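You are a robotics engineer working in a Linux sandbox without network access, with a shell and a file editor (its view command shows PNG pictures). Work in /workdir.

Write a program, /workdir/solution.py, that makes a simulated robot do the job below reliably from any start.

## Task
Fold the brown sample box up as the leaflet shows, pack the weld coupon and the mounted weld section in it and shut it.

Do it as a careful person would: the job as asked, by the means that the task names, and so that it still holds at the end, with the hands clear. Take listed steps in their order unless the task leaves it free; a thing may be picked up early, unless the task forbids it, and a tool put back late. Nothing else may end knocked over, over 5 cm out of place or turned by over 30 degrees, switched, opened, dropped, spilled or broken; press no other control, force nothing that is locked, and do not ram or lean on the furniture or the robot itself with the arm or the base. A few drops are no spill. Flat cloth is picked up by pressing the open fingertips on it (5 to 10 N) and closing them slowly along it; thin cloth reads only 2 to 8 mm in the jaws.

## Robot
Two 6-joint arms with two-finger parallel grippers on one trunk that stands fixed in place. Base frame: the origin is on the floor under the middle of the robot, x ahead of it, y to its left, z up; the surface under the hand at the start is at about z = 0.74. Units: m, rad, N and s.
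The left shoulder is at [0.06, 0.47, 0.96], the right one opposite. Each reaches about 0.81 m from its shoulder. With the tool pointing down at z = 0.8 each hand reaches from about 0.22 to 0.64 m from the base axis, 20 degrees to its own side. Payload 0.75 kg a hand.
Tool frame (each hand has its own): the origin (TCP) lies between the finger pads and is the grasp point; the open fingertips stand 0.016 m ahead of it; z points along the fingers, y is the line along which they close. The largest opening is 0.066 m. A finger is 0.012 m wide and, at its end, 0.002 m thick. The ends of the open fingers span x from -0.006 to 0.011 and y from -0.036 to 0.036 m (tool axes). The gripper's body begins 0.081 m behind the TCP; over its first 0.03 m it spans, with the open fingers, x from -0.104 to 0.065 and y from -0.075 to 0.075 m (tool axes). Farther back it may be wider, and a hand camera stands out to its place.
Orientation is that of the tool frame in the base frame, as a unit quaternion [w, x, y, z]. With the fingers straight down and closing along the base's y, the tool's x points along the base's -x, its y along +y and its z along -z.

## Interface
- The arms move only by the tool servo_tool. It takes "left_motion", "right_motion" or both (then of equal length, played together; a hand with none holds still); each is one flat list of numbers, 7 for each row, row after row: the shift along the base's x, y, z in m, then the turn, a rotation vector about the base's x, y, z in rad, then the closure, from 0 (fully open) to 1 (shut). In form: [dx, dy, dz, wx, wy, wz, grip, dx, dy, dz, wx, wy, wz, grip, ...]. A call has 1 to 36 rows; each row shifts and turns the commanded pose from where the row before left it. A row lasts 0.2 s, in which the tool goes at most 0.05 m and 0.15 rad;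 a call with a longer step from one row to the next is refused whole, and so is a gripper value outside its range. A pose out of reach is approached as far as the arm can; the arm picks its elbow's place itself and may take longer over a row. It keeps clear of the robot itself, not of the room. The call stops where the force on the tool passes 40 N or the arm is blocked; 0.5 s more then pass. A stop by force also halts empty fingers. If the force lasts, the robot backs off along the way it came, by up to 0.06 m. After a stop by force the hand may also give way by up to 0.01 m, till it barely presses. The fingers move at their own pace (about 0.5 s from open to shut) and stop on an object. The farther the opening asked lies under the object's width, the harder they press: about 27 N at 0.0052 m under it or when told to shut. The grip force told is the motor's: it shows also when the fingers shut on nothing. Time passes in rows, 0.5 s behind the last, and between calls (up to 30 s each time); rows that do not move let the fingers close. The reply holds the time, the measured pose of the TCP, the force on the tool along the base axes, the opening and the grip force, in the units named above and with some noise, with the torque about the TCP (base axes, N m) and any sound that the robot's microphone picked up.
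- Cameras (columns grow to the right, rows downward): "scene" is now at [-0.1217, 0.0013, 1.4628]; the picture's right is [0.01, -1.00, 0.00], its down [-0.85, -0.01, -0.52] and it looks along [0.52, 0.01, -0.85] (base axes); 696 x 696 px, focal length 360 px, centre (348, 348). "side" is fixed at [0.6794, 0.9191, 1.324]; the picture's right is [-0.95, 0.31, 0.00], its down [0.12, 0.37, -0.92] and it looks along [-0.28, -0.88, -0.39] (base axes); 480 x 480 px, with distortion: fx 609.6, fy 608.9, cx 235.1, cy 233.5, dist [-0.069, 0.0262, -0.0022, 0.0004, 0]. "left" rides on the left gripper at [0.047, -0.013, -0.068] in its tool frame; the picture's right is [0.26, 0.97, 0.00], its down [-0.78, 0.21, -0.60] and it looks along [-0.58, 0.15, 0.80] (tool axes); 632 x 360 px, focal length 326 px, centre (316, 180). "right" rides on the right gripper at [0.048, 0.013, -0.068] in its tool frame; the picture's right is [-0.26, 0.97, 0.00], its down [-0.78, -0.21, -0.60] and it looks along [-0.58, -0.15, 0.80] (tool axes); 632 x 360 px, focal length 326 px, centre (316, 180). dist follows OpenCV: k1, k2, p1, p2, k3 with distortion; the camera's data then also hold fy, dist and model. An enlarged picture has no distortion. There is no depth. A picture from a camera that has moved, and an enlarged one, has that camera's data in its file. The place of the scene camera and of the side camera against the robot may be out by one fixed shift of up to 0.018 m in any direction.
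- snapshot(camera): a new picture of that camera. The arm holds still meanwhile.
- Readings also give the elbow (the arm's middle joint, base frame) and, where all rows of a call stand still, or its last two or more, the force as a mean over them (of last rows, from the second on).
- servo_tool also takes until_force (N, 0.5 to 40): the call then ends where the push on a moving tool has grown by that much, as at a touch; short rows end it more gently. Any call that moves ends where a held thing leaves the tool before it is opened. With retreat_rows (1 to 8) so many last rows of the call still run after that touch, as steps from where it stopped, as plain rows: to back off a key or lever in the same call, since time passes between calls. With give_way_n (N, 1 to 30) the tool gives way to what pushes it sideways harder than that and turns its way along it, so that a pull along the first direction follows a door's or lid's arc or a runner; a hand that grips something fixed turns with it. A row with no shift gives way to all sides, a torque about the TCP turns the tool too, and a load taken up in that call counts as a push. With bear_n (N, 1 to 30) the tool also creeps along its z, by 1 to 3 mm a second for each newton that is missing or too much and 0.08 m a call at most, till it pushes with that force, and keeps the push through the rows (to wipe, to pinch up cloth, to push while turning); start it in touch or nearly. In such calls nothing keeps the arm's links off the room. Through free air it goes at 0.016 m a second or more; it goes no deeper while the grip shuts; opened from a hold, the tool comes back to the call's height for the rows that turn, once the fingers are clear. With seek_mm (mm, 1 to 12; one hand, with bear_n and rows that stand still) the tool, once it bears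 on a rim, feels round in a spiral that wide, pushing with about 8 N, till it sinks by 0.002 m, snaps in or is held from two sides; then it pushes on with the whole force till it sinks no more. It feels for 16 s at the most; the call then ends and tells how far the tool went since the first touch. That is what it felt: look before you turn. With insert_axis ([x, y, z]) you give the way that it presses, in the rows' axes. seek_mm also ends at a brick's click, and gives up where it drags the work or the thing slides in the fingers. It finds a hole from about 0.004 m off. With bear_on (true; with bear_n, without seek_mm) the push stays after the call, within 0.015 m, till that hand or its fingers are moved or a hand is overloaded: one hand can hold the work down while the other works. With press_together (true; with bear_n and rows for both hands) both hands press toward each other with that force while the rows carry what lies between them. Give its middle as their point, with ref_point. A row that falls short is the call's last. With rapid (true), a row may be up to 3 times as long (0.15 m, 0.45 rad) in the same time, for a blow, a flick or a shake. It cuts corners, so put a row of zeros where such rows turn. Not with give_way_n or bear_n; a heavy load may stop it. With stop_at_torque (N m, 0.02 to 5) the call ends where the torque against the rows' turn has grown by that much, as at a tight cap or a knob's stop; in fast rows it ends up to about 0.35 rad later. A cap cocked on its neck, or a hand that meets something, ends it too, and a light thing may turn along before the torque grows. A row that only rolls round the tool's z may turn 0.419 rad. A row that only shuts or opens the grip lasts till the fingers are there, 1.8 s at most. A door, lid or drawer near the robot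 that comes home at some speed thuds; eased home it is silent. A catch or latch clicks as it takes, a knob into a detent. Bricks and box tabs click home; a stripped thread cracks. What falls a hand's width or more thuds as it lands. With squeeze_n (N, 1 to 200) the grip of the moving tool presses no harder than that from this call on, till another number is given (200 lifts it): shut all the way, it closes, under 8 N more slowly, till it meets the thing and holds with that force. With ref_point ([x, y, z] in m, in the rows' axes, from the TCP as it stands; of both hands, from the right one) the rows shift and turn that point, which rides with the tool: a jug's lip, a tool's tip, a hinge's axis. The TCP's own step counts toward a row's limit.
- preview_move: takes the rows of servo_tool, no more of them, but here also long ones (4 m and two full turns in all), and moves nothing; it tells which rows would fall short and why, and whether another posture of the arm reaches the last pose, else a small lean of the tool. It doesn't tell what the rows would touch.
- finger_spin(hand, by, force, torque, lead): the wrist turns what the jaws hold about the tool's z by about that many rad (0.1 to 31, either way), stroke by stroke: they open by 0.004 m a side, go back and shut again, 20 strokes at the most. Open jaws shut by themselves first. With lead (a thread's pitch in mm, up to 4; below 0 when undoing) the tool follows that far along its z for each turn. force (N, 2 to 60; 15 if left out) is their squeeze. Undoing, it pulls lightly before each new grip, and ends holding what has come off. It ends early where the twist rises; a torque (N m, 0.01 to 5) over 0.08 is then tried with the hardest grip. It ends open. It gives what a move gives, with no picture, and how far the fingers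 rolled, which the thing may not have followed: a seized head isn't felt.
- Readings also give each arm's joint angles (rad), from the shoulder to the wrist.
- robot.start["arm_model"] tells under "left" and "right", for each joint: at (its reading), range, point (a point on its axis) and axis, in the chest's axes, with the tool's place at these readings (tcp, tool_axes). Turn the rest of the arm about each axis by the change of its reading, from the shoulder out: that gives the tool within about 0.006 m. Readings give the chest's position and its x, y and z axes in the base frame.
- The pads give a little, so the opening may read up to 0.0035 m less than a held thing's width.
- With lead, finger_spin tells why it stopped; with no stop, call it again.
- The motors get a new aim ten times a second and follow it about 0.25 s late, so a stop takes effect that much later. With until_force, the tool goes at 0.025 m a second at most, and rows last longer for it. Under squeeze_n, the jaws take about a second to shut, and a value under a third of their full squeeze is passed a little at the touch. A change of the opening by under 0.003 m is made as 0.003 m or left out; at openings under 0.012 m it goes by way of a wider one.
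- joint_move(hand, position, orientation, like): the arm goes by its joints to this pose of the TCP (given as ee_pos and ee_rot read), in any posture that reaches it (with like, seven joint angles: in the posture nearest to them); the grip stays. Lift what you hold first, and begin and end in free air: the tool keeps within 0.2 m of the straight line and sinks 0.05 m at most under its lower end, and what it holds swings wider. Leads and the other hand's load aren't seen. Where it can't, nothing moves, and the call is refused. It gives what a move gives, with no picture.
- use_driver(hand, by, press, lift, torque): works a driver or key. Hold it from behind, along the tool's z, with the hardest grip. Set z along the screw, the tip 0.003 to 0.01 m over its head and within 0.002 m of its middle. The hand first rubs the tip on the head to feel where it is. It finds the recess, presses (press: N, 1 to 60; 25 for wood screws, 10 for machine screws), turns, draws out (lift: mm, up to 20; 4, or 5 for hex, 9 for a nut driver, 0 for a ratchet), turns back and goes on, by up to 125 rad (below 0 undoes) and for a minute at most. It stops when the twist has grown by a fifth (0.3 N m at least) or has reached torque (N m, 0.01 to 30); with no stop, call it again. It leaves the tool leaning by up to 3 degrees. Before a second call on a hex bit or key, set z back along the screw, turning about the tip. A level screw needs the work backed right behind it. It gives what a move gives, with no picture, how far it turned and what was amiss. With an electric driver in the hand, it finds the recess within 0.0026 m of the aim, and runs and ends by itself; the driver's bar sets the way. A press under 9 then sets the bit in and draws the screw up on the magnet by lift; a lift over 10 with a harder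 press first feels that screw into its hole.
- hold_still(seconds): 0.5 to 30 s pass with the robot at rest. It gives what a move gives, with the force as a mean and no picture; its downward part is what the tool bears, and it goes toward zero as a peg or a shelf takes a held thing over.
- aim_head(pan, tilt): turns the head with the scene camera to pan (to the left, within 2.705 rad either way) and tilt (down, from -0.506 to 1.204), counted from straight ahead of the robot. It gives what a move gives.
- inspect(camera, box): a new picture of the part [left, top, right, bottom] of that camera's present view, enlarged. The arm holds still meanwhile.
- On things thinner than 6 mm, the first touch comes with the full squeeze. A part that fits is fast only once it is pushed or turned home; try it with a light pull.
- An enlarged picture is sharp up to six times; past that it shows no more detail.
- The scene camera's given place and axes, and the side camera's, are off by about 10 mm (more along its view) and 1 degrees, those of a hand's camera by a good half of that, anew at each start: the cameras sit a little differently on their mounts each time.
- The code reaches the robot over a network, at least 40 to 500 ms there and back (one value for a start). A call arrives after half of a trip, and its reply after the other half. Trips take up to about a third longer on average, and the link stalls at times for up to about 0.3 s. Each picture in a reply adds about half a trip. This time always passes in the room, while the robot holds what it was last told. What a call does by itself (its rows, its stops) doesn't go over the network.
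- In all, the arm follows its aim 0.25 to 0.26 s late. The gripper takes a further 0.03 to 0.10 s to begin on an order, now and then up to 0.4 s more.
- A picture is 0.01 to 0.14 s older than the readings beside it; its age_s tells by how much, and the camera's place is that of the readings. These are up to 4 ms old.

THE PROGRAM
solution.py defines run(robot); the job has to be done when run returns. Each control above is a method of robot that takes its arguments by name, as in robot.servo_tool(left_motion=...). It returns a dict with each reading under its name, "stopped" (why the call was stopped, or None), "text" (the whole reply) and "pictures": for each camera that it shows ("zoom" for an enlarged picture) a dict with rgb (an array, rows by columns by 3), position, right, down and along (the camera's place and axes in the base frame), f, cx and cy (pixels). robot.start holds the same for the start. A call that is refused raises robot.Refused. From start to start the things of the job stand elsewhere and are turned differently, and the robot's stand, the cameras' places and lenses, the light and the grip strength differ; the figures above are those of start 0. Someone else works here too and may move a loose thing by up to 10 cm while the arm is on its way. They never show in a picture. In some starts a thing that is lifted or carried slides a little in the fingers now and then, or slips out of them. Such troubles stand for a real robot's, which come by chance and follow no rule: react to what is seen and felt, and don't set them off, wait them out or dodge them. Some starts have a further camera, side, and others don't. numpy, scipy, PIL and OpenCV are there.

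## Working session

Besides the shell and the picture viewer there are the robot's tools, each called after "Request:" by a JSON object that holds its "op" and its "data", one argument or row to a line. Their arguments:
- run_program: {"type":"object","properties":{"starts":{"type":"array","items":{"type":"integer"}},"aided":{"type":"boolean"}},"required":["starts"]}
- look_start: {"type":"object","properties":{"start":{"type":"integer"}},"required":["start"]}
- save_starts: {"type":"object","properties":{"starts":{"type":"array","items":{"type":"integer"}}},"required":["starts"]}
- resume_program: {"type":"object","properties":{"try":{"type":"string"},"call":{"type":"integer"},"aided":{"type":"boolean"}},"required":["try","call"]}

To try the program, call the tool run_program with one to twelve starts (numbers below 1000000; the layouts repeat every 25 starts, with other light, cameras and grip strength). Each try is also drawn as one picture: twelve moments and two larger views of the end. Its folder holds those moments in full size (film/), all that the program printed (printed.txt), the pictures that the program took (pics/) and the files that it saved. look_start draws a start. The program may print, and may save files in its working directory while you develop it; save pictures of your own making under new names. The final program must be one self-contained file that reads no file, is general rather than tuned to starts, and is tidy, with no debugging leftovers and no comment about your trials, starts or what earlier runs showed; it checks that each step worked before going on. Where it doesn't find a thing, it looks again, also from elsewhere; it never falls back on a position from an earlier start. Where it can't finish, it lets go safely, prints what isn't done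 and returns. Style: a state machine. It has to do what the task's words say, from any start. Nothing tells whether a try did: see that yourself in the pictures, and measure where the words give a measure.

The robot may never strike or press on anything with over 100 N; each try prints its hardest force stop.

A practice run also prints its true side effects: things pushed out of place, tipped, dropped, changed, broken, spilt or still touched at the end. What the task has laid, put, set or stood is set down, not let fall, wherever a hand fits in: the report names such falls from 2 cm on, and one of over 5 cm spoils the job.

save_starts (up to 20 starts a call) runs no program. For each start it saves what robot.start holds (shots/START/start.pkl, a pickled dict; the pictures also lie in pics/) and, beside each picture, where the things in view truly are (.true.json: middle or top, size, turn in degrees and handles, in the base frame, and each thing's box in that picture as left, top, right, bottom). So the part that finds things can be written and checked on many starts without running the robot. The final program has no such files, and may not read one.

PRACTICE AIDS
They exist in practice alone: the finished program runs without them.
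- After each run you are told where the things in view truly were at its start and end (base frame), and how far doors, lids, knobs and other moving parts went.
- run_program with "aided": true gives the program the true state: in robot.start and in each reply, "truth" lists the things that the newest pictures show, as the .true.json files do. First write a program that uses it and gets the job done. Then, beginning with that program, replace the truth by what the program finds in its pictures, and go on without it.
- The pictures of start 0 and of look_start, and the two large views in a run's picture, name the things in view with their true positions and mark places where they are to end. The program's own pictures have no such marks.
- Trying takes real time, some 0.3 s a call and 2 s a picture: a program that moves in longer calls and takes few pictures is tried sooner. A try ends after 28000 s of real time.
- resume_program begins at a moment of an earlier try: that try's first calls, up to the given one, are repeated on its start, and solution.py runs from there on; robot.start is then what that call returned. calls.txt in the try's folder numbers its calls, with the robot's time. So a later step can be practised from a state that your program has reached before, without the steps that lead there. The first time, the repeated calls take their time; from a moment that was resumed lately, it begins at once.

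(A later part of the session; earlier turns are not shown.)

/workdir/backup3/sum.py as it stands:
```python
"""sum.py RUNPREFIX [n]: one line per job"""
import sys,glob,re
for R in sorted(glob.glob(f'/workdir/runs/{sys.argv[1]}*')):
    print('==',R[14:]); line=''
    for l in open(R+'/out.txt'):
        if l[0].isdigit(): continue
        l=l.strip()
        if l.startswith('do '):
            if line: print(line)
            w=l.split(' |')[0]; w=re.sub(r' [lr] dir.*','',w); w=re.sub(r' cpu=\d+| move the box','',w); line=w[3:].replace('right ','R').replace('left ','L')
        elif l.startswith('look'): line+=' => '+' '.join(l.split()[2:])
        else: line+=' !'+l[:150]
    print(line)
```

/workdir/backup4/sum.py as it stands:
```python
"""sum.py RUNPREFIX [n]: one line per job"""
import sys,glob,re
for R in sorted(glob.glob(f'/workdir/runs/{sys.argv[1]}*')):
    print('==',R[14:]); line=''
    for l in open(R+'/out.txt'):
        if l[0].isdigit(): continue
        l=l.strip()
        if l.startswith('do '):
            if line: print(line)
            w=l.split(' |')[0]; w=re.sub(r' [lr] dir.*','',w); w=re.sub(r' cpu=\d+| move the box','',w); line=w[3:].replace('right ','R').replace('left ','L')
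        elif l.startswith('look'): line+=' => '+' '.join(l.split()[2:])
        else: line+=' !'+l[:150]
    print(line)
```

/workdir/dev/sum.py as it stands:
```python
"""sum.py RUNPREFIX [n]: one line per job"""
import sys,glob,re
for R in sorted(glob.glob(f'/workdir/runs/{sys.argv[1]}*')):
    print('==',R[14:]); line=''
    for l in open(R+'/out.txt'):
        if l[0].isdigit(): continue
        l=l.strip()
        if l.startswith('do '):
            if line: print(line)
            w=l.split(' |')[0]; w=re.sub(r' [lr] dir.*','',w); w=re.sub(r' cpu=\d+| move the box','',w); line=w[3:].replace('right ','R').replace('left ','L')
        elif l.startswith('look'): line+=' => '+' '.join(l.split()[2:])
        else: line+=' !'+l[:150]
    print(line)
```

```bash
cd /workdir/dev; python3 sum.py 058 | cut -c1-210 | head -150
```

```text
== 058_start104
 !calibrated 64 (468,9,171) (473,11,171) [[-1.0, 0.0, 0.24], [0.0, 1.0, -0.58], [1.0, 0.03, -0.96]] [[[0.74, 0.27], [0.62, -0.13]]] => (468,9,171) | err(0,-0,0.0) !item 68 mounted weld section (479,259,0)  err 
68 t=127 RaiseLid lid 0.6 (468,9,171)  => (467,11,171) lid=23 | err(-0,0,-0.0)
97 t=188 Drag 0.2 (467,11,171) ->(467,-19,151) => (457,-3,153) | err(-0,0,-0.2)
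113 t=232 FoldOver Rside 3.3 (457,-3,153)  => (456,-8,152) lid=21 Rs=85 Rfe=-32 Rbe=-31 | err(-0,-0,-0.3)
152 t=311 Transfer weld coupon 0.3 (456,-8,152)  => (457,-8,152) | err(-0,-0,-0.3) !item 171 weld coupon (477,477,80)  err 6mm -2d tilt 0
171 t=354 Transfer mounted weld section 0.2 (457,-8,152)  => (457,-8,152) | err(-0,-0,-0.3) !item 192 mounted weld section (599,418,0)  err 4mm 0d tilt 0 !item 192 weld coupon (477,477,80)  err 6mm -2d tilt 0
192 t=395 Carry 0.0 (457,-8,152) ->(377,82,202) => (379,82,202) Rfe=-35 | err(-0,0,-0.1) !item 205 weld coupon (477,477,80)  err 6mm -2d tilt 0
205 t=424 FoldOver Lside 1.5 (379,82,202)  => (377,80,203) Ls=97 Lfe=-41 Lbe=-41 | err(0,0,0.0) !item 246 weld coupon (477,477,80)  err 6mm -2d tilt 0
246 t=506 FoldEar Lfront ear 0.4 (377,80,203)  => (376,79,203) Ls=93 Lfe=88 | err(0,0,0.1) !item 265 weld coupon (477,477,80)  err 6mm -2d tilt 0
265 t=556 Carry 0.0 (376,79,203) ->(476,79,143) => (476,78,144) Rfe=-32 | err(-1,0,-0.2) !item 278 weld coupon (477,477,80)  err 6mm -2d tilt 0
278 t=586 FoldEar Rfront ear 0.8 (476,78,144)  => (474,77,144) Rfe=94 | err(-0,-0,-0.2) Rfe:94/90 !item 298 weld coupon (477,477,80)  err 6mm -2d tilt 0
298 t=634 Carry 0.0 (474,77,144) ->(454,17,154) => (455,18,154) | err(-0,-0,-0.2) !item 310 weld coupon (477,477,80)  err 6mm -2d tilt 0
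310 t=662 FoldOver front wall 0.5 (455,18,154)  => (455,16,154) fw=45 | err(-0,-0,0.0) !item 346 weld coupon (477,477,80)  err 6mm -2d tilt 0
346 t=728 RollFront inner wall 0.6 (455,16,154)  => (457,15,153) fw=90 wt=90 iw=90 Rs=90 | err(0,0,-0.0) !item 382 weld coupon (477,477,80)  err 6mm -2d tilt 0
382 t=795 Carry 0.0 (457,15,153) ->(417,-45,163) => (415,-45,163) | err(0,-0,-0.1) !item 394 weld coupon (477,477,80)  err 6mm -2d tilt 0
394 t=824 FoldEar Lback ear 1.1 (415,-45,163)  => (415,-43,163) Lbe=87 | err(-0,0,-0.2) !item 416 weld coupon (477,477,80)  err 6mm -2d tilt 0
416 t=881 Carry 0.9 (415,-43,163) ->(435,47,13) => (436,49,13) | err(-0,-1,-0.1) !item 429 weld coupon (477,477,80)  err 6mm -2d tilt 0
429 t=923 FoldEar Rback ear 1.0 (436,49,13)  => (437,47,15) Rbe=85 | err(-1,-1,0.0) !item 452 weld coupon (477,477,80)  err 6mm -2d tilt 0
452 t=982 Carry 0.0 (437,47,15) ->(477,-13,45) => (477,-11,44) | err(-0,-1,0.3) !item 463 weld coupon (477,477,80)  err 6mm -2d tilt 0
463 t=1010 FoldOver Rwing 0.6 (477,-11,44)  => (476,-13,44) lid=18 Rw=96 | err(0,-1,0.1) !item 502 weld coupon (477,477,80)  err 6mm -2d tilt 0
502 t=1083 FoldOver flap 1.8 (476,-13,44)  => (471,-16,41) fl=63 | err(-0,-1,0.2) !item 538 weld coupon (477,477,80)  err 6mm -2d tilt 0
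538 t=1148 Carry 0.0 (471,-16,41) ->(511,-16,91) => (511,-18,91) | err(-0,-0,0.1) !item 551 weld coupon (477,477,80)  err 6mm -2d tilt 0
551 t=1179 FoldOver Lwing 0.8 (511,-18,91)  => (510,-20,89) Lw=91 | err(-1,-0,-0.1) fl:60/64 !item 593 weld coupon (477,477,80)  err 6mm -2d tilt 0
593 t=1254 Carry 0.0 (510,-20,89) ->(470,-50,49) => (473,-50,50) Lw=87 | err(-0,-1,0.3) !item 605 weld coupon (477,477,80)  err 6mm -2d tilt 0
605 t=1295 CreaseBack back wall 2.8 (473,-50,50)  => (470,-43,51) bw=19 lid=26 | err(-0,-1,0.2) !item 629 weld coupon (477,477,80)  err 6mm -2d tilt 0
629 t=1352 Carry 0.0 (470,-43,51) ->(450,17,71) => (449,16,71) | err(-0,-1,-0.2) Lbe:82/87 !item 643 weld coupon (477,477,80)  err 6mm -2d tilt 0
643 t=1390 Transfer weld coupon 0.0 (449,16,71)  => (449,16,70) | err(-0,-0,-0.1) Lbe:82/87 !item 664 weld coupon (425,50,70) in err 1mm -1d tilt 0
664 t=1436 Transfer mounted weld section 1.5 (449,16,70)  => (449,16,70) | err(-0,-0,-0.1) !item 684 mounted weld section (406,-14,0) in err 1mm 0d tilt 0 !item 684 weld coupon (426,50,72) in err 1mm 1d tilt 0
684 t=1476 Carry 0.0 (449,16,70) ->(429,16,20) => (429,11,21) Lbe=86 | err(-0,-1,0.1) Lw:86/91 !item 699 mounted weld section (379,25,0) in err 0mm 0d tilt 0 !item 699 weld coupon (441,51,22) in err 1mm 0d tilt
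699 t=1509 Shut shut 0.0 (429,11,21)  => (428,3,20) bw=86 lid=95 fl=86 | err(-0,-1,-0.2) => (428,3,20) | err(-0,-1,-0.2) !done: the box is folded, packed and shut
== 058_start108
 !calibrated 63 (395,-28,201) (403,-25,202) [[-1.0, 0.0, 0.24], [0.01, 1.0, -0.49], [1.0, 0.04, -0.96]] [[[0.67, 0.03], [0.68, -0.39]]] => (395,-28,201) | err(-0,0,-0.0) !item 67 mounted weld section (527,202,0
67 t=139 RaiseLid lid 1.2 (395,-28,201)  => (395,-27,201) lid=23 | err(-0,-0,-0.1)
98 t=211 Drag 1.5 (395,-27,201) ->(475,-87,151) => (423,-49,174) | err(-0,-0,0.1)
113 t=253 Drag 0.3 (423,-49,174) ->(475,-87,151) => (452,-72,163) | err(-0,-0,-0.1)
129 t=293 Drag 0.3 (452,-72,163) ->(475,-87,151) => (455,-76,161) | err(-0,-1,0.1)
145 t=332 Drag 0.3 (455,-76,161) ->(475,-87,151) => (460,-76,160) | err(-0,-0,0.2)
160 t=369 Drag 0.3 (460,-76,160) ->(475,-87,151) => (471,-80,157) | err(-0,-1,-0.0)
175 t=406 FoldOver Rside 2.0 (471,-80,157)  => (473,-83,157) lid=19 Rs=85 Rfe=-20 Rbe=-19 | err(-1,-1,0.1)
216 t=485 Transfer weld coupon 0.3 (473,-83,157)  => (473,-83,157) | err(-1,-1,0.1) !item 236 weld coupon (571,421,166)  err 1mm -0d tilt 0
236 t=528 Transfer mounted weld section 0.6 (473,-83,157)  => (473,-83,157) | err(-1,-1,0.1) !item 254 mounted weld section (602,300,0)  err 1mm -0d tilt 0
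254 t=569 Carry 0.0 (473,-83,157) ->(373,67,207) => (374,65,206) Rfe=-23 | err(-0,0,-0.0)
264 t=595 FoldOver Lside 1.1 (374,65,206)  => (373,65,207) Ls=96 Lfe=-41 Lbe=-41 | err(0,0,0.1)
305 t=679 FoldEar Lfront ear 0.4 (373,65,207)  => (372,63,207) Ls=93 Lfe=91 | err(0,0,-0.0) Rfe:-24/-20
324 t=728 Carry 0.0 (372,63,207) ->(492,63,157) => (493,65,157) Rfe=-20 | err(-0,-0,0.2)
337 t=759 FoldEar Rfront ear 0.8 (493,65,157)  => (494,65,157) Rfe=93 | err(-0,0,-0.1)
356 t=807 Carry 0.0 (494,65,157) ->(434,5,177) => (434,6,177) | err(-0,-0,0.2)
366 t=832 FoldOver front wall 0.5 (434,6,177)  => (433,3,177) fw=46 | err(-0,-0,0.3)
406 t=903 RollFront inner wall 0.3 (433,3,177)  => (438,-2,175) fw=90 wt=90 iw=90 Rs=90 Ls=90 | err(0,0,0.3)
443 t=975 Carry 0.0 (438,-2,175) ->(418,-32,165) => (417,-33,165) | err(0,0,0.1)
454 t=1004 FoldEar Lback ear 1.1 (417,-33,165)  => (417,-33,164) Lbe=87 | err(-0,0,0.1)
474 t=1059 Carry 1.0 (417,-33,164) ->(417,27,14) => (418,23,14) | err(0,-1,0.2)
485 t=1098 FoldEar Rback ear 0.7 (418,23,14)  => (420,22,15) Rbe=86 | err(-0,-1,0.1)
504 t=1152 Carry 0.0 (420,22,15) ->(480,-8,45) => (481,-8,44) | err(-0,-1,0.2)
515 t=1181 FoldOver Rwing 0.6 (481,-8,44)  => (477,-11,42) lid=17 Rw=99 | err(0,-1,0.1)
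554 t=1253 FoldOver flap 1.3 (477,-11,42)  => (469,-17,39) fl=65 | err(0,-1,0.2)
588 t=1318 Carry 0.0 (469,-17,39) ->(529,-17,89) => (530,-16,89) fl=63 | err(-0,-1,0.2)
600 t=1349 FoldOver Lwing 0.9 (530,-16,89)  => (529,-20,87) Lw=90 | err(-1,-1,0.0)
638 t=1422 Carry 0.0 (529,-20,87) ->(509,-50,37) => (510,-50,37) Lbe=86 Lw=86 | err(0,-1,0.3)
650 t=1466 CreaseBack back wall 2.7 (510,-50,37)  => (509,-50,37) bw=20 lid=24 | err(-0,-1,0.0) Lw:86/90
672 t=1518 Carry 0.0 (509,-50,37) ->(449,40,47) => (451,39,47) | err(-0,-1,0.2) Lw:86/90
682 t=1546 Transfer weld coupon 0.0 (451,39,47)  !weld coupon: stopped in row 3 (left hand): the held thing left the tool; the commanded pose is now the measured one => (451,39,47) | err(-0,-1,0.2) Lw:85/90
693 t=1572 Transfer weld coupon 0.0 (451,39,47)  => (451,39,47) | err(-0,-1,0.2) Lw:85/90 !item 712 weld coupon (447,84,46) in err 1mm -0d tilt 0
712 t=1609 Transfer mounted weld section 1.6 (451,39,47)  => (451,39,47) | err(-0,-1,0.2) Lw:86/90 !item 733 mounted weld section (438,-6,0) in err 1mm 0d tilt 0 !item 733 weld coupon (447,84,46) in err 1mm -0d
733 t=1656 Carry 0.0 (451,39,47) ->(431,39,17) => (431,38,17) | err(-0,-1,0.4) !item 747 mounted weld section (398,6,0) in err 1mm -0d tilt 0 !item 747 weld coupon (449,80,18) in err 1mm 2d tilt 0
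747 t=1684 Shut shut 0.0 (431,38,17)  => (433,28,17) bw=86 lid=95 fl=86 | err(0,-1,0.3) => (432,28,17) | err(-0,-1,0.3) !done: the box is folded, packed and shut
== 058_start112
 !calibrated 62 (451,10,183) (450,12,183) [[-1.0, 0.0, 0.24], [0.0, 1.0, -0.53], [1.0, 0.02, -0.96]] [[[0.77, 0.13], [0.64, -0.27]]] => (450,10,183) | err(0,0,0.0) !item 66 mounted weld section (522,309,0)  err
66 t=135 RaiseLid lid 0.8 (450,10,183)  => (450,11,183) lid=22 | err(0,0,-0.2)
96 t=205 Drag 0.3 (450,11,183) ->(510,-109,153) => (479,-82,168) | err(-0,-0,-0.2)
111 t=246 Drag 0.3 (479,-82,168) ->(510,-109,153) => (494,-92,161) | err(-0,0,-0.2)
127 t=289 Drag 0.3 (494,-92,161) ->(510,-109,153) => (506,-100,158) | err(-0,0,-0.2)
143 t=332 FoldOver Rside 0.9 (506,-100,158)  => (511,-99,158) lid=19 Rs=86 Rfe=-23 Rbe=-21 | err(-1,0,-0.3)
183 t=418 Carry 0.0 (511,-99,158) ->(371,21,208) => (368,22,208) | err(0,0,-0.3)
193 t=448 FoldOver Lside 1.4 (368,22,208)  => (366,19,209) Ls=97 Lfe=-42 Lbe=-42 | err(0,-0,-0.1)
233 t=538 FoldEar Lfront ear 0.7 (366,19,209)  => (367,22,209) Ls=93 Lfe=86 | err(0,0,-0.1) Rfe:-26/-22
252 t=590 Carry 0.0 (367,22,209) ->(387,-38,339) => (387,-35,340) Rs=90 Rfe=-22 Ls=90 Lbe=-39 | err(0,-1,0.0)
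264 t=625 FoldEar Rfront ear 0.4 (387,-35,340)  => (388,-37,339) Rfe=91 | err(-0,-1,-0.2)
283 t=676 Carry 0.0 (388,-37,339) ->(428,-37,329) => (429,-33,329) | err(0,-1,0.1)
294 t=708 FoldOver front wall 0.6 (429,-33,329)  => (428,-31,329) fw=45 | err(0,-1,-0.1)
328 t=779 RollFront inner wall 0.3 (428,-31,329)  => (429,-33,331) fw=90 wt=90 iw=90 Lfe=90 | err(-0,-1,-0.2)
358 t=848 Carry 0.0 (429,-33,331) ->(389,-3,11) => (389,-4,11) | err(-1,-1,-0.1)
369 t=882 FoldEar Rback ear 0.7 (389,-4,11)  => (392,-2,12) Rbe=86 | err(-0,-1,-0.0)
389 t=939 Carry 0.1 (392,-2,12) ->(412,-62,172) => (410,-63,172) | err(1,-0,-0.2)
401 t=982 FoldEar Lback ear 1.1 (410,-63,172)  => (413,-64,171) Lbe=86 | err(1,0,-0.2)
421 t=1040 Carry 0.0 (413,-64,171) ->(493,-4,131) => (493,-4,131) | err(-1,0,-0.3)
432 t=1074 FoldOver Lwing 0.6 (493,-4,131)  => (491,-1,132) lid=16 Lw=97 | err(-1,-0,-0.4)
472 t=1156 Carry 0.0 (491,-1,132) ->(491,29,142) => (490,30,142) | err(-1,0,-0.3)
483 t=1188 FoldOver flap 0.8 (490,30,142)  => (486,31,144) fl=68 | err(-1,0,-0.2)
524 t=1266 Carry 0.3 (486,31,144) ->(566,1,104) => (566,5,105) | err(-1,-0,-0.3)
536 t=1302 FoldOver Rwing 0.9 (566,5,105)  => (565,9,106) Rw=90 | err(-1,-0,-0.3)
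573 t=1380 Carry 0.2 (565,9,106) ->(505,69,136) => (504,68,136) | err(-1,0,-0.4)
585 t=1420 CreaseBack back wall 2.6 (504,68,136)  => (503,66,135) bw=19 lid=24 | err(-1,0,0.3) lid:24/20
606 t=1474 Transfer weld coupon 0.0 (503,66,135)  !weld coupon: stopped in row 16 (left hand): the held thing left the tool; the commanded pose is now the measured one => (503,66,135) | err(-1,1,-0.1) !item 619
619 t=1503 Transfer weld coupon 0.0 (503,66,135)  => (503,66,135) | err(-1,1,-0.0) !item 640 weld coupon (469,77,16) in err 1mm 0d tilt 0
640 t=1556 Carry 0.0 (503,66,135) ->(443,96,185) => (441,97,185) | err(0,1,-0.2) !item 652 weld coupon (411,78,64) in err 2mm -2d tilt 0
652 t=1591 Transfer mounted weld section 0.3 (441,97,185)  => (441,97,185) | err(0,1,-0.2) !item 671 mounted weld section (504,121,0) in err 2mm 0d tilt 0 !item 671 weld coupon (411,78,64) in err 1mm -2d tilt 0
671 t=1640 Nudge mounted weld section 3.9 (441,97,185)  => (439,95,185) | err(0,1,-0.0) !item 693 mounted weld section (484,118,0) in err 2mm 0d tilt 0 !item 693 weld coupon (409,76,64) in err 1mm -1d tilt 0
693 t=1711 Shut shut 0.0 (439,95,185)  => (435,102,185) bw=87 lid=99 fl=86 | err(0,1,0.1) lid:99/95 => (435,102,185) | err(0,1,0.1) lid:100/95 !done: the box is folded, packed and shut
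== 058_start113
 !calibrated 65 (408,-5,208) (404,-6,208) [[-1.0, 0.0, 0.24], [0.01, 1.0, -0.59], [-1.0, -0.0, 0.28], [1.0, 0.03, -0.97]] [[[0.66, 0.21], [0.76, -0.2]]] => (408,-5,208) | err(0,0,0.0) !item 69 mounted weld sect
69 t=124 RaiseLid lid 1.1 (408,-5,208)  => (407,-4,208) | err(0,0,-0.1)
98 t=182 RaiseLid lid 1.1 (407,-4,208)  => (407,-5,208) lid=5 | err(0,0,0.1)
126 t=232 RaiseLid lid 1.1 (407,-5,208)  => (408,-6,208) lid=26 | err(0,0,0.1)
150 t=278 Drag 0.5 (408,-6,208) ->(408,-66,238) => (417,-61,241) | err(1,-0,0.1)
165 t=318 FoldOver Lside 0.9 (417,-61,241)  => (415,-67,242) lid=22 Ls=93 Lfe=-36 Lbe=-36 | err(0,-0,-0.1)
205 t=390 Carry 0.4 (415,-67,242) ->(395,-97,302) => (398,-93,302) Ls=89 | err(1,-0,-0.1)
216 t=422 Carry 0.0 (398,-93,302) ->(395,-97,322) => (398,-97,322) | err(1,-1,0.1)
227 t=443 FoldOver Rside 1.0 (398,-97,322)  => (396,-97,321) Rs=95 Rfe=-38 Rbe=-38 | err(0,-1,0.2)
266 t=514 FoldEar Rfront ear 0.7 (396,-97,321)  => (397,-99,321) Rfe=85 | err(1,-1,0.1)
285 t=560 Carry 0.0 (397,-99,321) ->(457,-99,31) => (457,-98,30) Rfe=89 | err(0,-1,0.1)
296 t=588 FoldEar Lfront ear 0.8 (457,-98,30)  => (457,-98,30) Lfe=94 | err(0,-1,0.2) Lfe:94/90
315 t=634 Carry 0.0 (457,-98,30) ->(397,-68,0) => (397,-69,360) | err(1,-1,-0.0)
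328 t=660 FoldOver front wall 0.5 (397,-69,360)  => (398,-68,0) fw=47 | err(0,-1,-0.1)
369 t=729 RollFront inner wall 0.3 (398,-68,0)  => (404,-68,3) fw=90 wt=90 iw=90 Rs=90 | err(0,-1,0.1)
404 t=789 Carry 0.0 (404,-68,3) ->(404,-8,13) => (404,-4,13) | err(0,-1,0.0)
415 t=812 FoldEar Rback ear 1.1 (404,-4,13)  => (406,-5,15) Rbe=83 | err(-0,-1,0.1)
436 t=866 Carry 0.3 (406,-5,15) ->(426,-35,165) => (424,-37,165) | err(0,-0,0.1)
447 t=902 FoldEar Lback ear 1.0 (424,-37,165)  => (424,-37,165) Lbe=88 | err(-0,0,-0.2)
467 t=954 Carry 0.0 (424,-37,165) ->(504,23,135) => (503,25,135) | err(-1,-0,-0.0)
478 t=985 FoldOver Lwing 0.6 (503,25,135)  => (502,27,135) lid=17 Lw=94 | err(-1,-1,0.2)
518 t=1054 Carry 0.0 (502,27,135) ->(482,87,155) => (485,86,155) | err(-1,-0,-0.0)
529 t=1080 FoldOver flap 0.7 (485,86,155)  => (477,86,159) lid=16 fl=69 | err(-1,-0,0.0)
571 t=1147 Carry 0.1 (477,86,159) ->(557,26,99) => (558,29,99) lid=18 fl=66 Lbe=84 | err(-1,-1,0.0)
583 t=1179 FoldOver Rwing 0.8 (558,29,99)  => (556,30,100) fl=63 Rw=91 | err(-1,-1,0.0)
621 t=1244 Carry 0.0 (556,30,100) ->(496,60,140) => (495,62,139) Rw=88 Lbe=87 | err(-1,-0,-0.0)
633 t=1287 CreaseBack back wall 2.9 (495,62,139)  => (496,62,139) bw=20 lid=26 fl=66 | err(-1,-0,0.1)
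655 t=1335 Transfer weld coupon 0.0 (496,62,139)  => (496,62,139) | err(-1,-0,0.2) !item 672 weld coupon (467,71,80) in err 2mm 1d tilt 0
672 t=1372 Carry 0.0 (496,62,139) ->(436,92,189) => (434,92,189) | err(-0,1,0.0) Rw:87/92 !item 685 weld coupon (409,76,130) in err 1mm 1d tilt 0
685 t=1405 Transfer mounted weld section 0.3 (434,92,189)  => (434,92,189) | err(-0,1,0.1) Rw:87/92 !item 705 mounted weld section (496,121,0) in err 1mm 0d tilt 0 !item 705 weld coupon (408,76,130) in err 1mm 
705 t=1452 Nudge mounted weld section 4.6 (434,92,189)  => (434,92,189) | err(-0,1,0.0) Rw:87/92 !item 729 mounted weld section (472,120,0) in err 1mm 0d tilt 0 !item 729 weld coupon (409,76,130) in err 1mm 1d 
729 t=1525 Shut shut 0.0 (434,92,189)  => (431,101,189) bw=86 lid=94 fl=86 | err(-0,1,0.2) => (431,101,189) | err(-0,1,0.2) !done: the box is folded, packed and shut
== 058_start116
 !calibrated 62 (469,-50,198) (466,-50,198) [[-1.0, 0.0, 0.24], [-0.01, 1.0, -0.53], [-1.0, -0.0, 0.33]] [[[0.7, 0.13], [0.77, -0.29]]] => (469,-50,198) | err(0,-0,0.0) !item 66 mounted weld section (517,214,0)
66 t=117 Drag 0.0 (469,-50,198) ->(409,10,198) => (422,8,200) | err(0,0,0.0)
82 t=164 RaiseLid lid 0.6 (422,8,200)  => (421,9,200) lid=4 | err(0,0,0.1)
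115 t=219 RaiseLid lid 0.6 (421,9,200)  => (421,9,200) lid=25 | err(0,0,-0.0)
140 t=266 Drag 1.5 (421,9,200) ->(501,-81,160) => (453,-55,181) | err(-0,0,0.2)
156 t=303 Drag 0.3 (453,-55,181) ->(501,-81,160) => (472,-68,173) | err(-0,0,0.2)
171 t=336 Drag 0.3 (472,-68,173) ->(501,-81,160) => (476,-71,171) | err(-0,0,0.1)
186 t=364 Drag 0.3 (476,-71,171) ->(501,-81,160) => (481,-72,169) | err(-0,-0,0.1)
203 t=401 Drag 0.3 (481,-72,169) ->(501,-81,160) => (485,-72,168) | err(-1,0,-0.1)
218 t=437 Drag 0.3 (485,-72,168) ->(501,-81,160) => (489,-73,167) | err(-0,-0,0.2)
234 t=473 Drag 0.3 (489,-73,167) ->(501,-81,160) => (494,-75,165) | err(-1,0,-0.0)
250 t=509 FoldOver Rside 2.0 (494,-75,165)  => (496,-81,165) lid=21 Rs=85 Rfe=-27 Rbe=-26 | err(-1,0,-0.0)
290 t=582 Carry 0.0 (496,-81,165) ->(416,-111,235) => (414,-111,235) | err(0,-0,0.1)
300 t=612 FoldOver Lside 1.5 (414,-111,235)  => (414,-114,236) Ls=92 Lfe=-28 Lbe=-28 | err(0,-0,0.2)
341 t=685 Carry 0.0 (414,-114,236) ->(414,6,206) => (413,4,205) | err(0,1,0.2)
352 t=715 FoldEar Lfront ear 0.4 (413,4,205)  => (413,4,205) Lfe=92 | err(0,0,-0.1)
```

```bash
cd /tmp; for d in fk*/; do n=${d%/}; echo "== $n: $(grep -c NEAR $n/out.txt 2>/dev/null) near; $(grep -i 'cannot go on\|not done' $n/out.txt 2>/dev/null | head -2 | cut -c1-150); $(tail -1 $n.err 2>/dev/null | cut -c1-100)"; done; ps aux | grep fake | head
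```

```text
== fk17: 0 near; ; 
== fk2: 0 near; ; 
agent    13099  0.0  0.0   4320  2664 ?        S    10:04   0:00 grep fake
```

```bash
cd /workdir/dev; python3 sum.py 058 | cut -c1-230 | awk '/^==/{print} /Nudge|Shut|Transfer|cannot|Stuck|stuck|not done/{print}' | sed -n '28,200p'
```

```text
802 t=1652 Shut shut 0.0 (428,41,15)  => (434,28,195) AGAIN bw=95 lid=86 fl=86 | err(-0,-7,179.6) lid:86/95 bw:95/88 => (434,28,195) | err(-0,-7,179.6) lid:85/95 bw:95/88 !done: the box is folded, packed and shut
== 058_start118
611 t=1316 Transfer mounted weld section 0.3 (492,39,136)  !mounted weld section: the mounted weld section is not in the jaws => (492,39,136) | err(1,1,0.1) lid:27/23 !item 621 mounted weld section (606,175,0)  err 3mm 0d tilt 0
621 t=1338 Transfer weld coupon 0.3 (492,39,136)  => (492,39,136) | err(1,1,0.1) lid:27/23 !item 639 weld coupon (464,41,166) in err 1mm 0d tilt 0
651 t=1404 Transfer mounted weld section 1.0 (434,71,135)  => (434,70,135) | err(1,1,0.1) lid:28/23 !item 671 weld coupon (407,71,166) in err 1mm 1d tilt 0 !item 671 mounted weld section (499,35,0) in err 2mm 0d tilt 0
671 t=1440 Nudge mounted weld section 4.4 (434,70,135)  => (436,72,135) | err(1,1,0.0) lid:27/23 !item 693 weld coupon (408,73,166) in err 1mm 1d tilt 0 !item 693 mounted weld section (483,55,0) in err 1mm 0d tilt 0
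706 t=1526 Shut shut 0.0 (435,73,155)  => (437,76,155) bw=87 lid=97 fl=86 | err(1,0,0.0) => (437,76,155) | err(1,0,0.0) !done: the box is folded, packed and shut
== 058_start119
140 t=279 Transfer weld coupon 0.6 (368,-2,173)  => (368,-2,173) Rbe=13 | err(0,-0,-0.1) Rbe:13/0 !item 157 weld coupon (659,415,0)  err 6mm 0d tilt 0
157 t=322 Transfer mounted weld section 0.7 (368,-2,173)  => (368,-2,173) | err(0,-0,-0.1) Rbe:12/0 !item 175 mounted weld section (531,445,0)  err 11mm -0d tilt 0
711 t=1565 Transfer weld coupon 0.2 (375,-25,20)  => (263,-63,1) bw=23 | err(-1,1,-0.2) !item 733 weld coupon (414,-5,136)  err 0mm -1d tilt 0
733 t=1608 Transfer weld coupon 1.2 (263,-63,1)  => (263,-63,1) | err(-1,1,-0.2) !item 752 weld coupon (453,-360,136)  err 1mm -1d tilt 0
762 t=1678 Transfer weld coupon 0.0 (322,-63,1)  => (322,-63,1) | err(-2,1,-0.0) !item 779 weld coupon (298,-45,32) in err 2mm 1d tilt 0
790 t=1738 Transfer mounted weld section 0.3 (383,57,21)  => (383,57,21) | err(-0,0,-0.2) Lw:91/95 !item 813 mounted weld section (443,59,0) in err 1mm -0d tilt 0 !item 813 weld coupon (353,64,52) in err 1mm 1d tilt 0
813 t=1783 Shut shut 0.0 (383,57,21)  => (385,49,20) bw=85 lid=94 fl=86 | err(-0,0,-0.3) => (385,49,20) | err(-0,0,-0.3) !done: the box is folded, packed and shut
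== 058_start121
97 t=181 Transfer weld coupon 0.4 (378,-5,204)  => (378,-5,204) | err(0,0,0.2) !item 115 weld coupon (570,479,4)  err 2mm 0d tilt 0
115 t=220 Transfer mounted weld section 0.5 (378,-5,204)  => (378,-5,204) | err(0,0,0.2) !item 134 mounted weld section (662,359,0)  err 1mm -0d tilt 0
614 t=1303 Transfer weld coupon 0.0 (443,20,56)  => (443,20,56) | err(-1,-1,0.1) Lw:93/97 !item 632 weld coupon (429,59,56) in err 1mm 0d tilt 0
643 t=1367 Transfer mounted weld section 1.0 (424,78,45)  => (424,78,45) | err(-1,-1,0.2) Lw:92/97 !item 663 mounted weld section (392,16,0) in err 1mm 0d tilt 0 !item 663 weld coupon (419,120,46) in err 1mm 1d tilt 0 !cannot go o
```

```bash
cat /tmp/all.sh; ls /tmp | head -80; tail -20 /workdir/runs/058_start121/out.txt | cut -c1-300
```

```text
for s in "$@"; do DIR=/tmp/fk$s SOL=/tmp/fk.py OMP_NUM_THREADS=1 timeout 900 nice python3 /workdir/dev/fake.py $s > /tmp/fk$s.err 2>&1; done
a.png
all.sh
b.png
b1.txt
b2.txt
bash_jobs.1000
bash_tool_33f75b68-6784-4c74-b69a-f308e1255267
c2.py
e1.py
e2.py
e3.py
fake
fk.py
fk17
fk2
fm.py
fv.py
l.py
lay.py
m0.png
m1.py
m12.png
m18.png
m6.png
mounts.pkl
o1
o2
out.txt
ov.py
ov2.py
p0.txt
p1.txt
p2.txt
pnp.pkl
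q.py
rect.png
scan.pkl
sim1.txt
t.py
t1.py
t2.py
t3.py
t4.py
top.py
w.py
w2.py
648 settle l[367 31 9] e[-1 1 -3] F[-5 8 2]  
649 perform l[368 31 6] e[1 1 -1] F[-4 5 2] w38  
650 ferry l[-66 -19 70] e[1 1 0] F[0 8 0] w38  
651 touch l[-65 -20 20] e[2 0 2] F[0 -1 1] w38  
652 settle l[-67 -19 17] e[0 1 -1] F[1 1 2] w38  
653 touch l[-67 -21 11] e[0 -1 -1] F[0 1 1] w38  
654 touch l[-67 -21 10] e[0 -1 1] F[1 6 4] w38  
655 touch l[-67 -21 10] e[0 -1 4] F[1 9 7] w38  
656 set_down l[-67 -21 10] e[0 -1 -1] F[0 3 1] w52  
657 let_go l[-68 -21 32] e[-1 0 2] F[0 0 -2] w52  
658 leave l[-68 -22 123] e[0 -1 3] F[-1 0 -3] w52  
659 travel l[132 353 276] e[1 -1 2] F[2 -2 2] w52  
  look 661 (424,78,45)   | err(-1,-1,0.2) Lw:92/97
  item 663 mounted weld section (392,16,0) in err 1mm 0d tilt 0
  item 663 weld coupon (419,120,46) in err 1mm 1d tilt 0
cannot go on: the hands cannot reach the box for 'mounted weld section'
664 free l[131 356 275] e[-2 3 -1] F[-1 0 -1] w52 | r[-467 -241 274] e[0 0 0] F[0 1 -1] w40  
665 leave l[131 356 275] e[-2 3 -1] F[0 1 0] w52 | r[-467 -241 274] e[0 0 0] F[0 0 0] w40  
666 travel l[130 356 272] e[-1 3 -2] F[1 0 2] w52 | r[-464 -240 274] e[0 0 0] F[-3 1 -2] w40  
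not done: pack the mounted weld section, shut the box
```

```bash
cd /workdir/dev; python3 sum.py 058 | cut -c1-260 | awk '/== 058_start116/{f=1} /== 058_start118/{f=0} f' | tail -22; tail -22 ../runs/058_start116/out.txt | cut -c1-200; ls ../runs/058_start116 ../runs/058_start116/film
```

```text
402 t=830 Carry 0.2 (510,-22,154) ->(430,-82,194) => (430,-79,194) | err(0,0,0.1)
413 t=856 FoldOver front wall 0.5 (430,-79,194)  => (432,-81,194) fw=44 | err(0,0,0.0)
447 t=914 RollFront inner wall 0.6 (432,-81,194)  => (437,-82,192) fw=81 wt=72 iw=98 Rfe=94 Lfe=96 | err(-0,1,0.0)
480 t=978 Carry 0.0 (437,-82,192) ->(417,-82,172) => (418,-80,172) | err(-1,0,-0.1)
492 t=1007 FoldEar Lback ear 1.2 (418,-80,172)  => (418,-80,173) Ls=90 Lbe=91 | err(-1,-0,-0.1)
514 t=1062 Carry 0.0 (418,-80,173) ->(438,-20,223) !MOVED 516 => (418,-80,173) | err(-1,-0,-0.1)
520 t=1082 Carry 0.0 (418,-80,173) ->(438,-20,223) !MOVED 522 => (418,-80,173) | err(-1,-0,-0.1)
526 t=1093 Carry 0.0 (418,-80,173) ->(438,-20,223) !MOVED 528 => (418,-80,173) | err(-1,-0,-0.1)
532 t=1104 Carry 0.0 (418,-80,173) ->(438,-20,223) => (440,-23,222) | err(0,1,0.0)
542 t=1129 FoldEar Rback ear 2.2 (440,-23,222)  => (432,-30,225) Rbe=89 | err(0,1,-0.1)
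562 t=1175 Carry 0.3 (432,-30,225) ->(552,60,135) => (554,60,134) lid=17 Rbe=83 Lbe=89 | err(-2,0,-0.1)
573 t=1207 FoldOver Lwing 0.6 (554,60,134)  => (552,63,135) Lw=95 | err(-2,0,-0.1)
614 t=1276 Carry 1.0 (552,63,135) ->(612,-27,95) => (609,-27,95) lid=21 Rbe=85 Lbe=92 | err(-1,3,-0.1)
625 t=1305 FoldOver Rwing 0.8 (609,-27,95)  => (608,-23,96) Rw=93 | err(-1,3,0.1) Lbe:93/89
666 t=1374 Carry 0.5 (608,-23,96) ->(548,-143,36) => (549,-148,37) Lbe=87 Lw=91 | err(-1,-1,0.2)
677 t=1407 FoldOver flap 1.0 (549,-148,37)  => (547,-149,35) lid=17 fl=68 | err(-1,-1,0.2)
719 t=1477 CreaseBack back wall 2.8 (547,-149,35)  => (544,-144,35) bw=21 lid=23 | err(-0,-1,0.0)
742 t=1531 Carry 0.0 (544,-144,35) ->(444,36,45) => (434,40,45) bw=31 lid=14 fl=63 Rbe=91 Rw=100 Lbe=94 Lw=86 | err(-3,6,0.3) Rw:100/94 Rbe:91/85 lid:14/22 bw:31/22 Lbe:94/88 Lw:86/94
753 t=1561 Transfer weld coupon 0.0 (434,40,45)  => (434,40,45) | err(-3,6,0.2) Rw:101/94 Rbe:91/85 lid:14/22 bw:31/22 Lbe:94/88 Lw:86/94 !item 769 weld coupon (439,67,76) in err 2mm 1d tilt 0
769 t=1592 Transfer mounted weld section 1.4 (434,40,45)  => (434,40,45) | err(-3,6,0.2) Rw:101/94 Rbe:91/85 lid:14/22 bw:31/22 Lbe:94/88 Lw:86/94 !item 788 mounted weld section (419,-4,0) in err 1mm 0d tilt 0 !item 788 weld coupon (439,67,76) in err 2mm 1d ti
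788 t=1626 Carry 0.0 (434,40,45) ->(434,40,15) => (428,41,15) lid=17 | err(-3,5,0.7) Rw:102/94 Rbe:92/85 lid:17/22 bw:31/22 Lbe:95/88 Lw:86/94 !item 802 mounted weld section (394,10,0) in err 2mm 0d tilt 0 !item 802 weld coupon (446,63,46) in err 2mm 1d tilt 0
802 t=1652 Shut shut 0.0 (428,41,15)  => (434,28,195) AGAIN bw=95 lid=86 fl=86 | err(-0,-7,179.6) lid:86/95 bw:95/88 => (434,28,195) | err(-0,-7,179.6) lid:85/95 bw:95/88 !done: the box is folded, packed and shut
821 perform l[1 30 67] e[1 3 -5] F[-3 5 3] Rbe=90.0 lid=67.7 bw=90.5 Lbe=90.0 box=(431,33,15.0,0) 
822 perform r[-3 -97 106] e[-3 -1 0] F[-5 -2 2]  
823 settle l[1 27 68] e[1 1 -4] F[-2 5 2] | r[2 -97 106] e[2 -1 1] F[-7 -2 2] lid=66.3 box=(431,30,15.0,0) 
824 perform r[3 -86 83] e[3 -2 -1] F[-7 -4 2] | l[-3 25 68] e[-3 -1 -4] F[-2 2 1] fl=79.4 lid=70.0 bw=88.5 box=(431,31,15.0,0) 
825 perform r[3 -82 80] e[3 -1 0] F[-5 -3 2] | l[-3 25 68] e[-3 -1 -4] F[-1 2 1] fl=89.7 lid=71.6 bw=87.2 
826 perform r[3 -75 78] e[3 2 1] F[-4 -5 2] | l[-3 25 68] e[-3 -1 -3] F[-1 4 1] fl=105.0 
827 perform r[2 -65 77] e[2 6 2] F[-7 -5 3] | l[-4 22 71] e[-4 -4 -1] F[2 0 0] fl=119.6 lid=73.5 bw=85.0 box=(430,32,15.0,0) 
828 perform r[-2 -55 75] e[-2 12 1] F[-5 -6 2] | l[-4 22 71] e[-4 -5 -1] F[0 3 2] fl=136.5 
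829 perform r[-3 -54 56] e[-3 12 0] F[-4 -6 -1] | l[-4 18 65] e[-4 -8 3] F[-2 4 10] fl=137.7 lid=79.3 bw=85.9 box=(429,33,15.0,0) 
830 perform r[2 -92 61] e[2 3 -1] F[7 2 -4] | l[-5 21 60] e[-5 -5 -2] F[-1 -1 5] fl=91.5 lid=83.5 box=(429,34,15.0,0) 
831 perform r[2 -51 94] e[2 2 -2] F[-7 -3 2]  
832 perform r[0 -56 45] e[0 0 -11] F[0 -1 14] fl=85.6 lid=94.2 bw=88.3 
833 perform   
834 let_go l[-7 32 84] e[-1 -2 0] F[2 -3 -4]  
835 let_go r[0 -55 66] e[0 1 1] F[7 4 -5]  
836 perform   
837 leave l[-7 34 122] e[-1 0 2] F[0 -1 -4] | r[-3 -55 117] e[-3 0 -3] F[0 0 -3]  
838 travel l[-68 382 274] e[1 2 0] F[2 -1 1] | r[-279 -400 274] e[0 2 0] F[4 0 1]  
  look 841 (434,28,195) AGAIN bw=95 lid=86 fl=86 | err(-0,-7,179.6) lid:86/95 bw:95/88
842 finish   
  look 844 (434,28,195)   | err(-0,-7,179.6) lid:85/95 bw:95/88
done: the box is folded, packed and shut
../runs/058_start116:
calls.txt
film
film.png
log.pkl
out.txt
pics
printed.txt
solution.py
state.pkl

../runs/058_start116/film:
00_0s.png
01_60s.png
02_100s.png
03_173s.png
04_279s.png
05_399s.png
06_627s.png
07_830s.png
08_1028s.png
09_1264s.png
10_1477s.png
11_1748s.png
```

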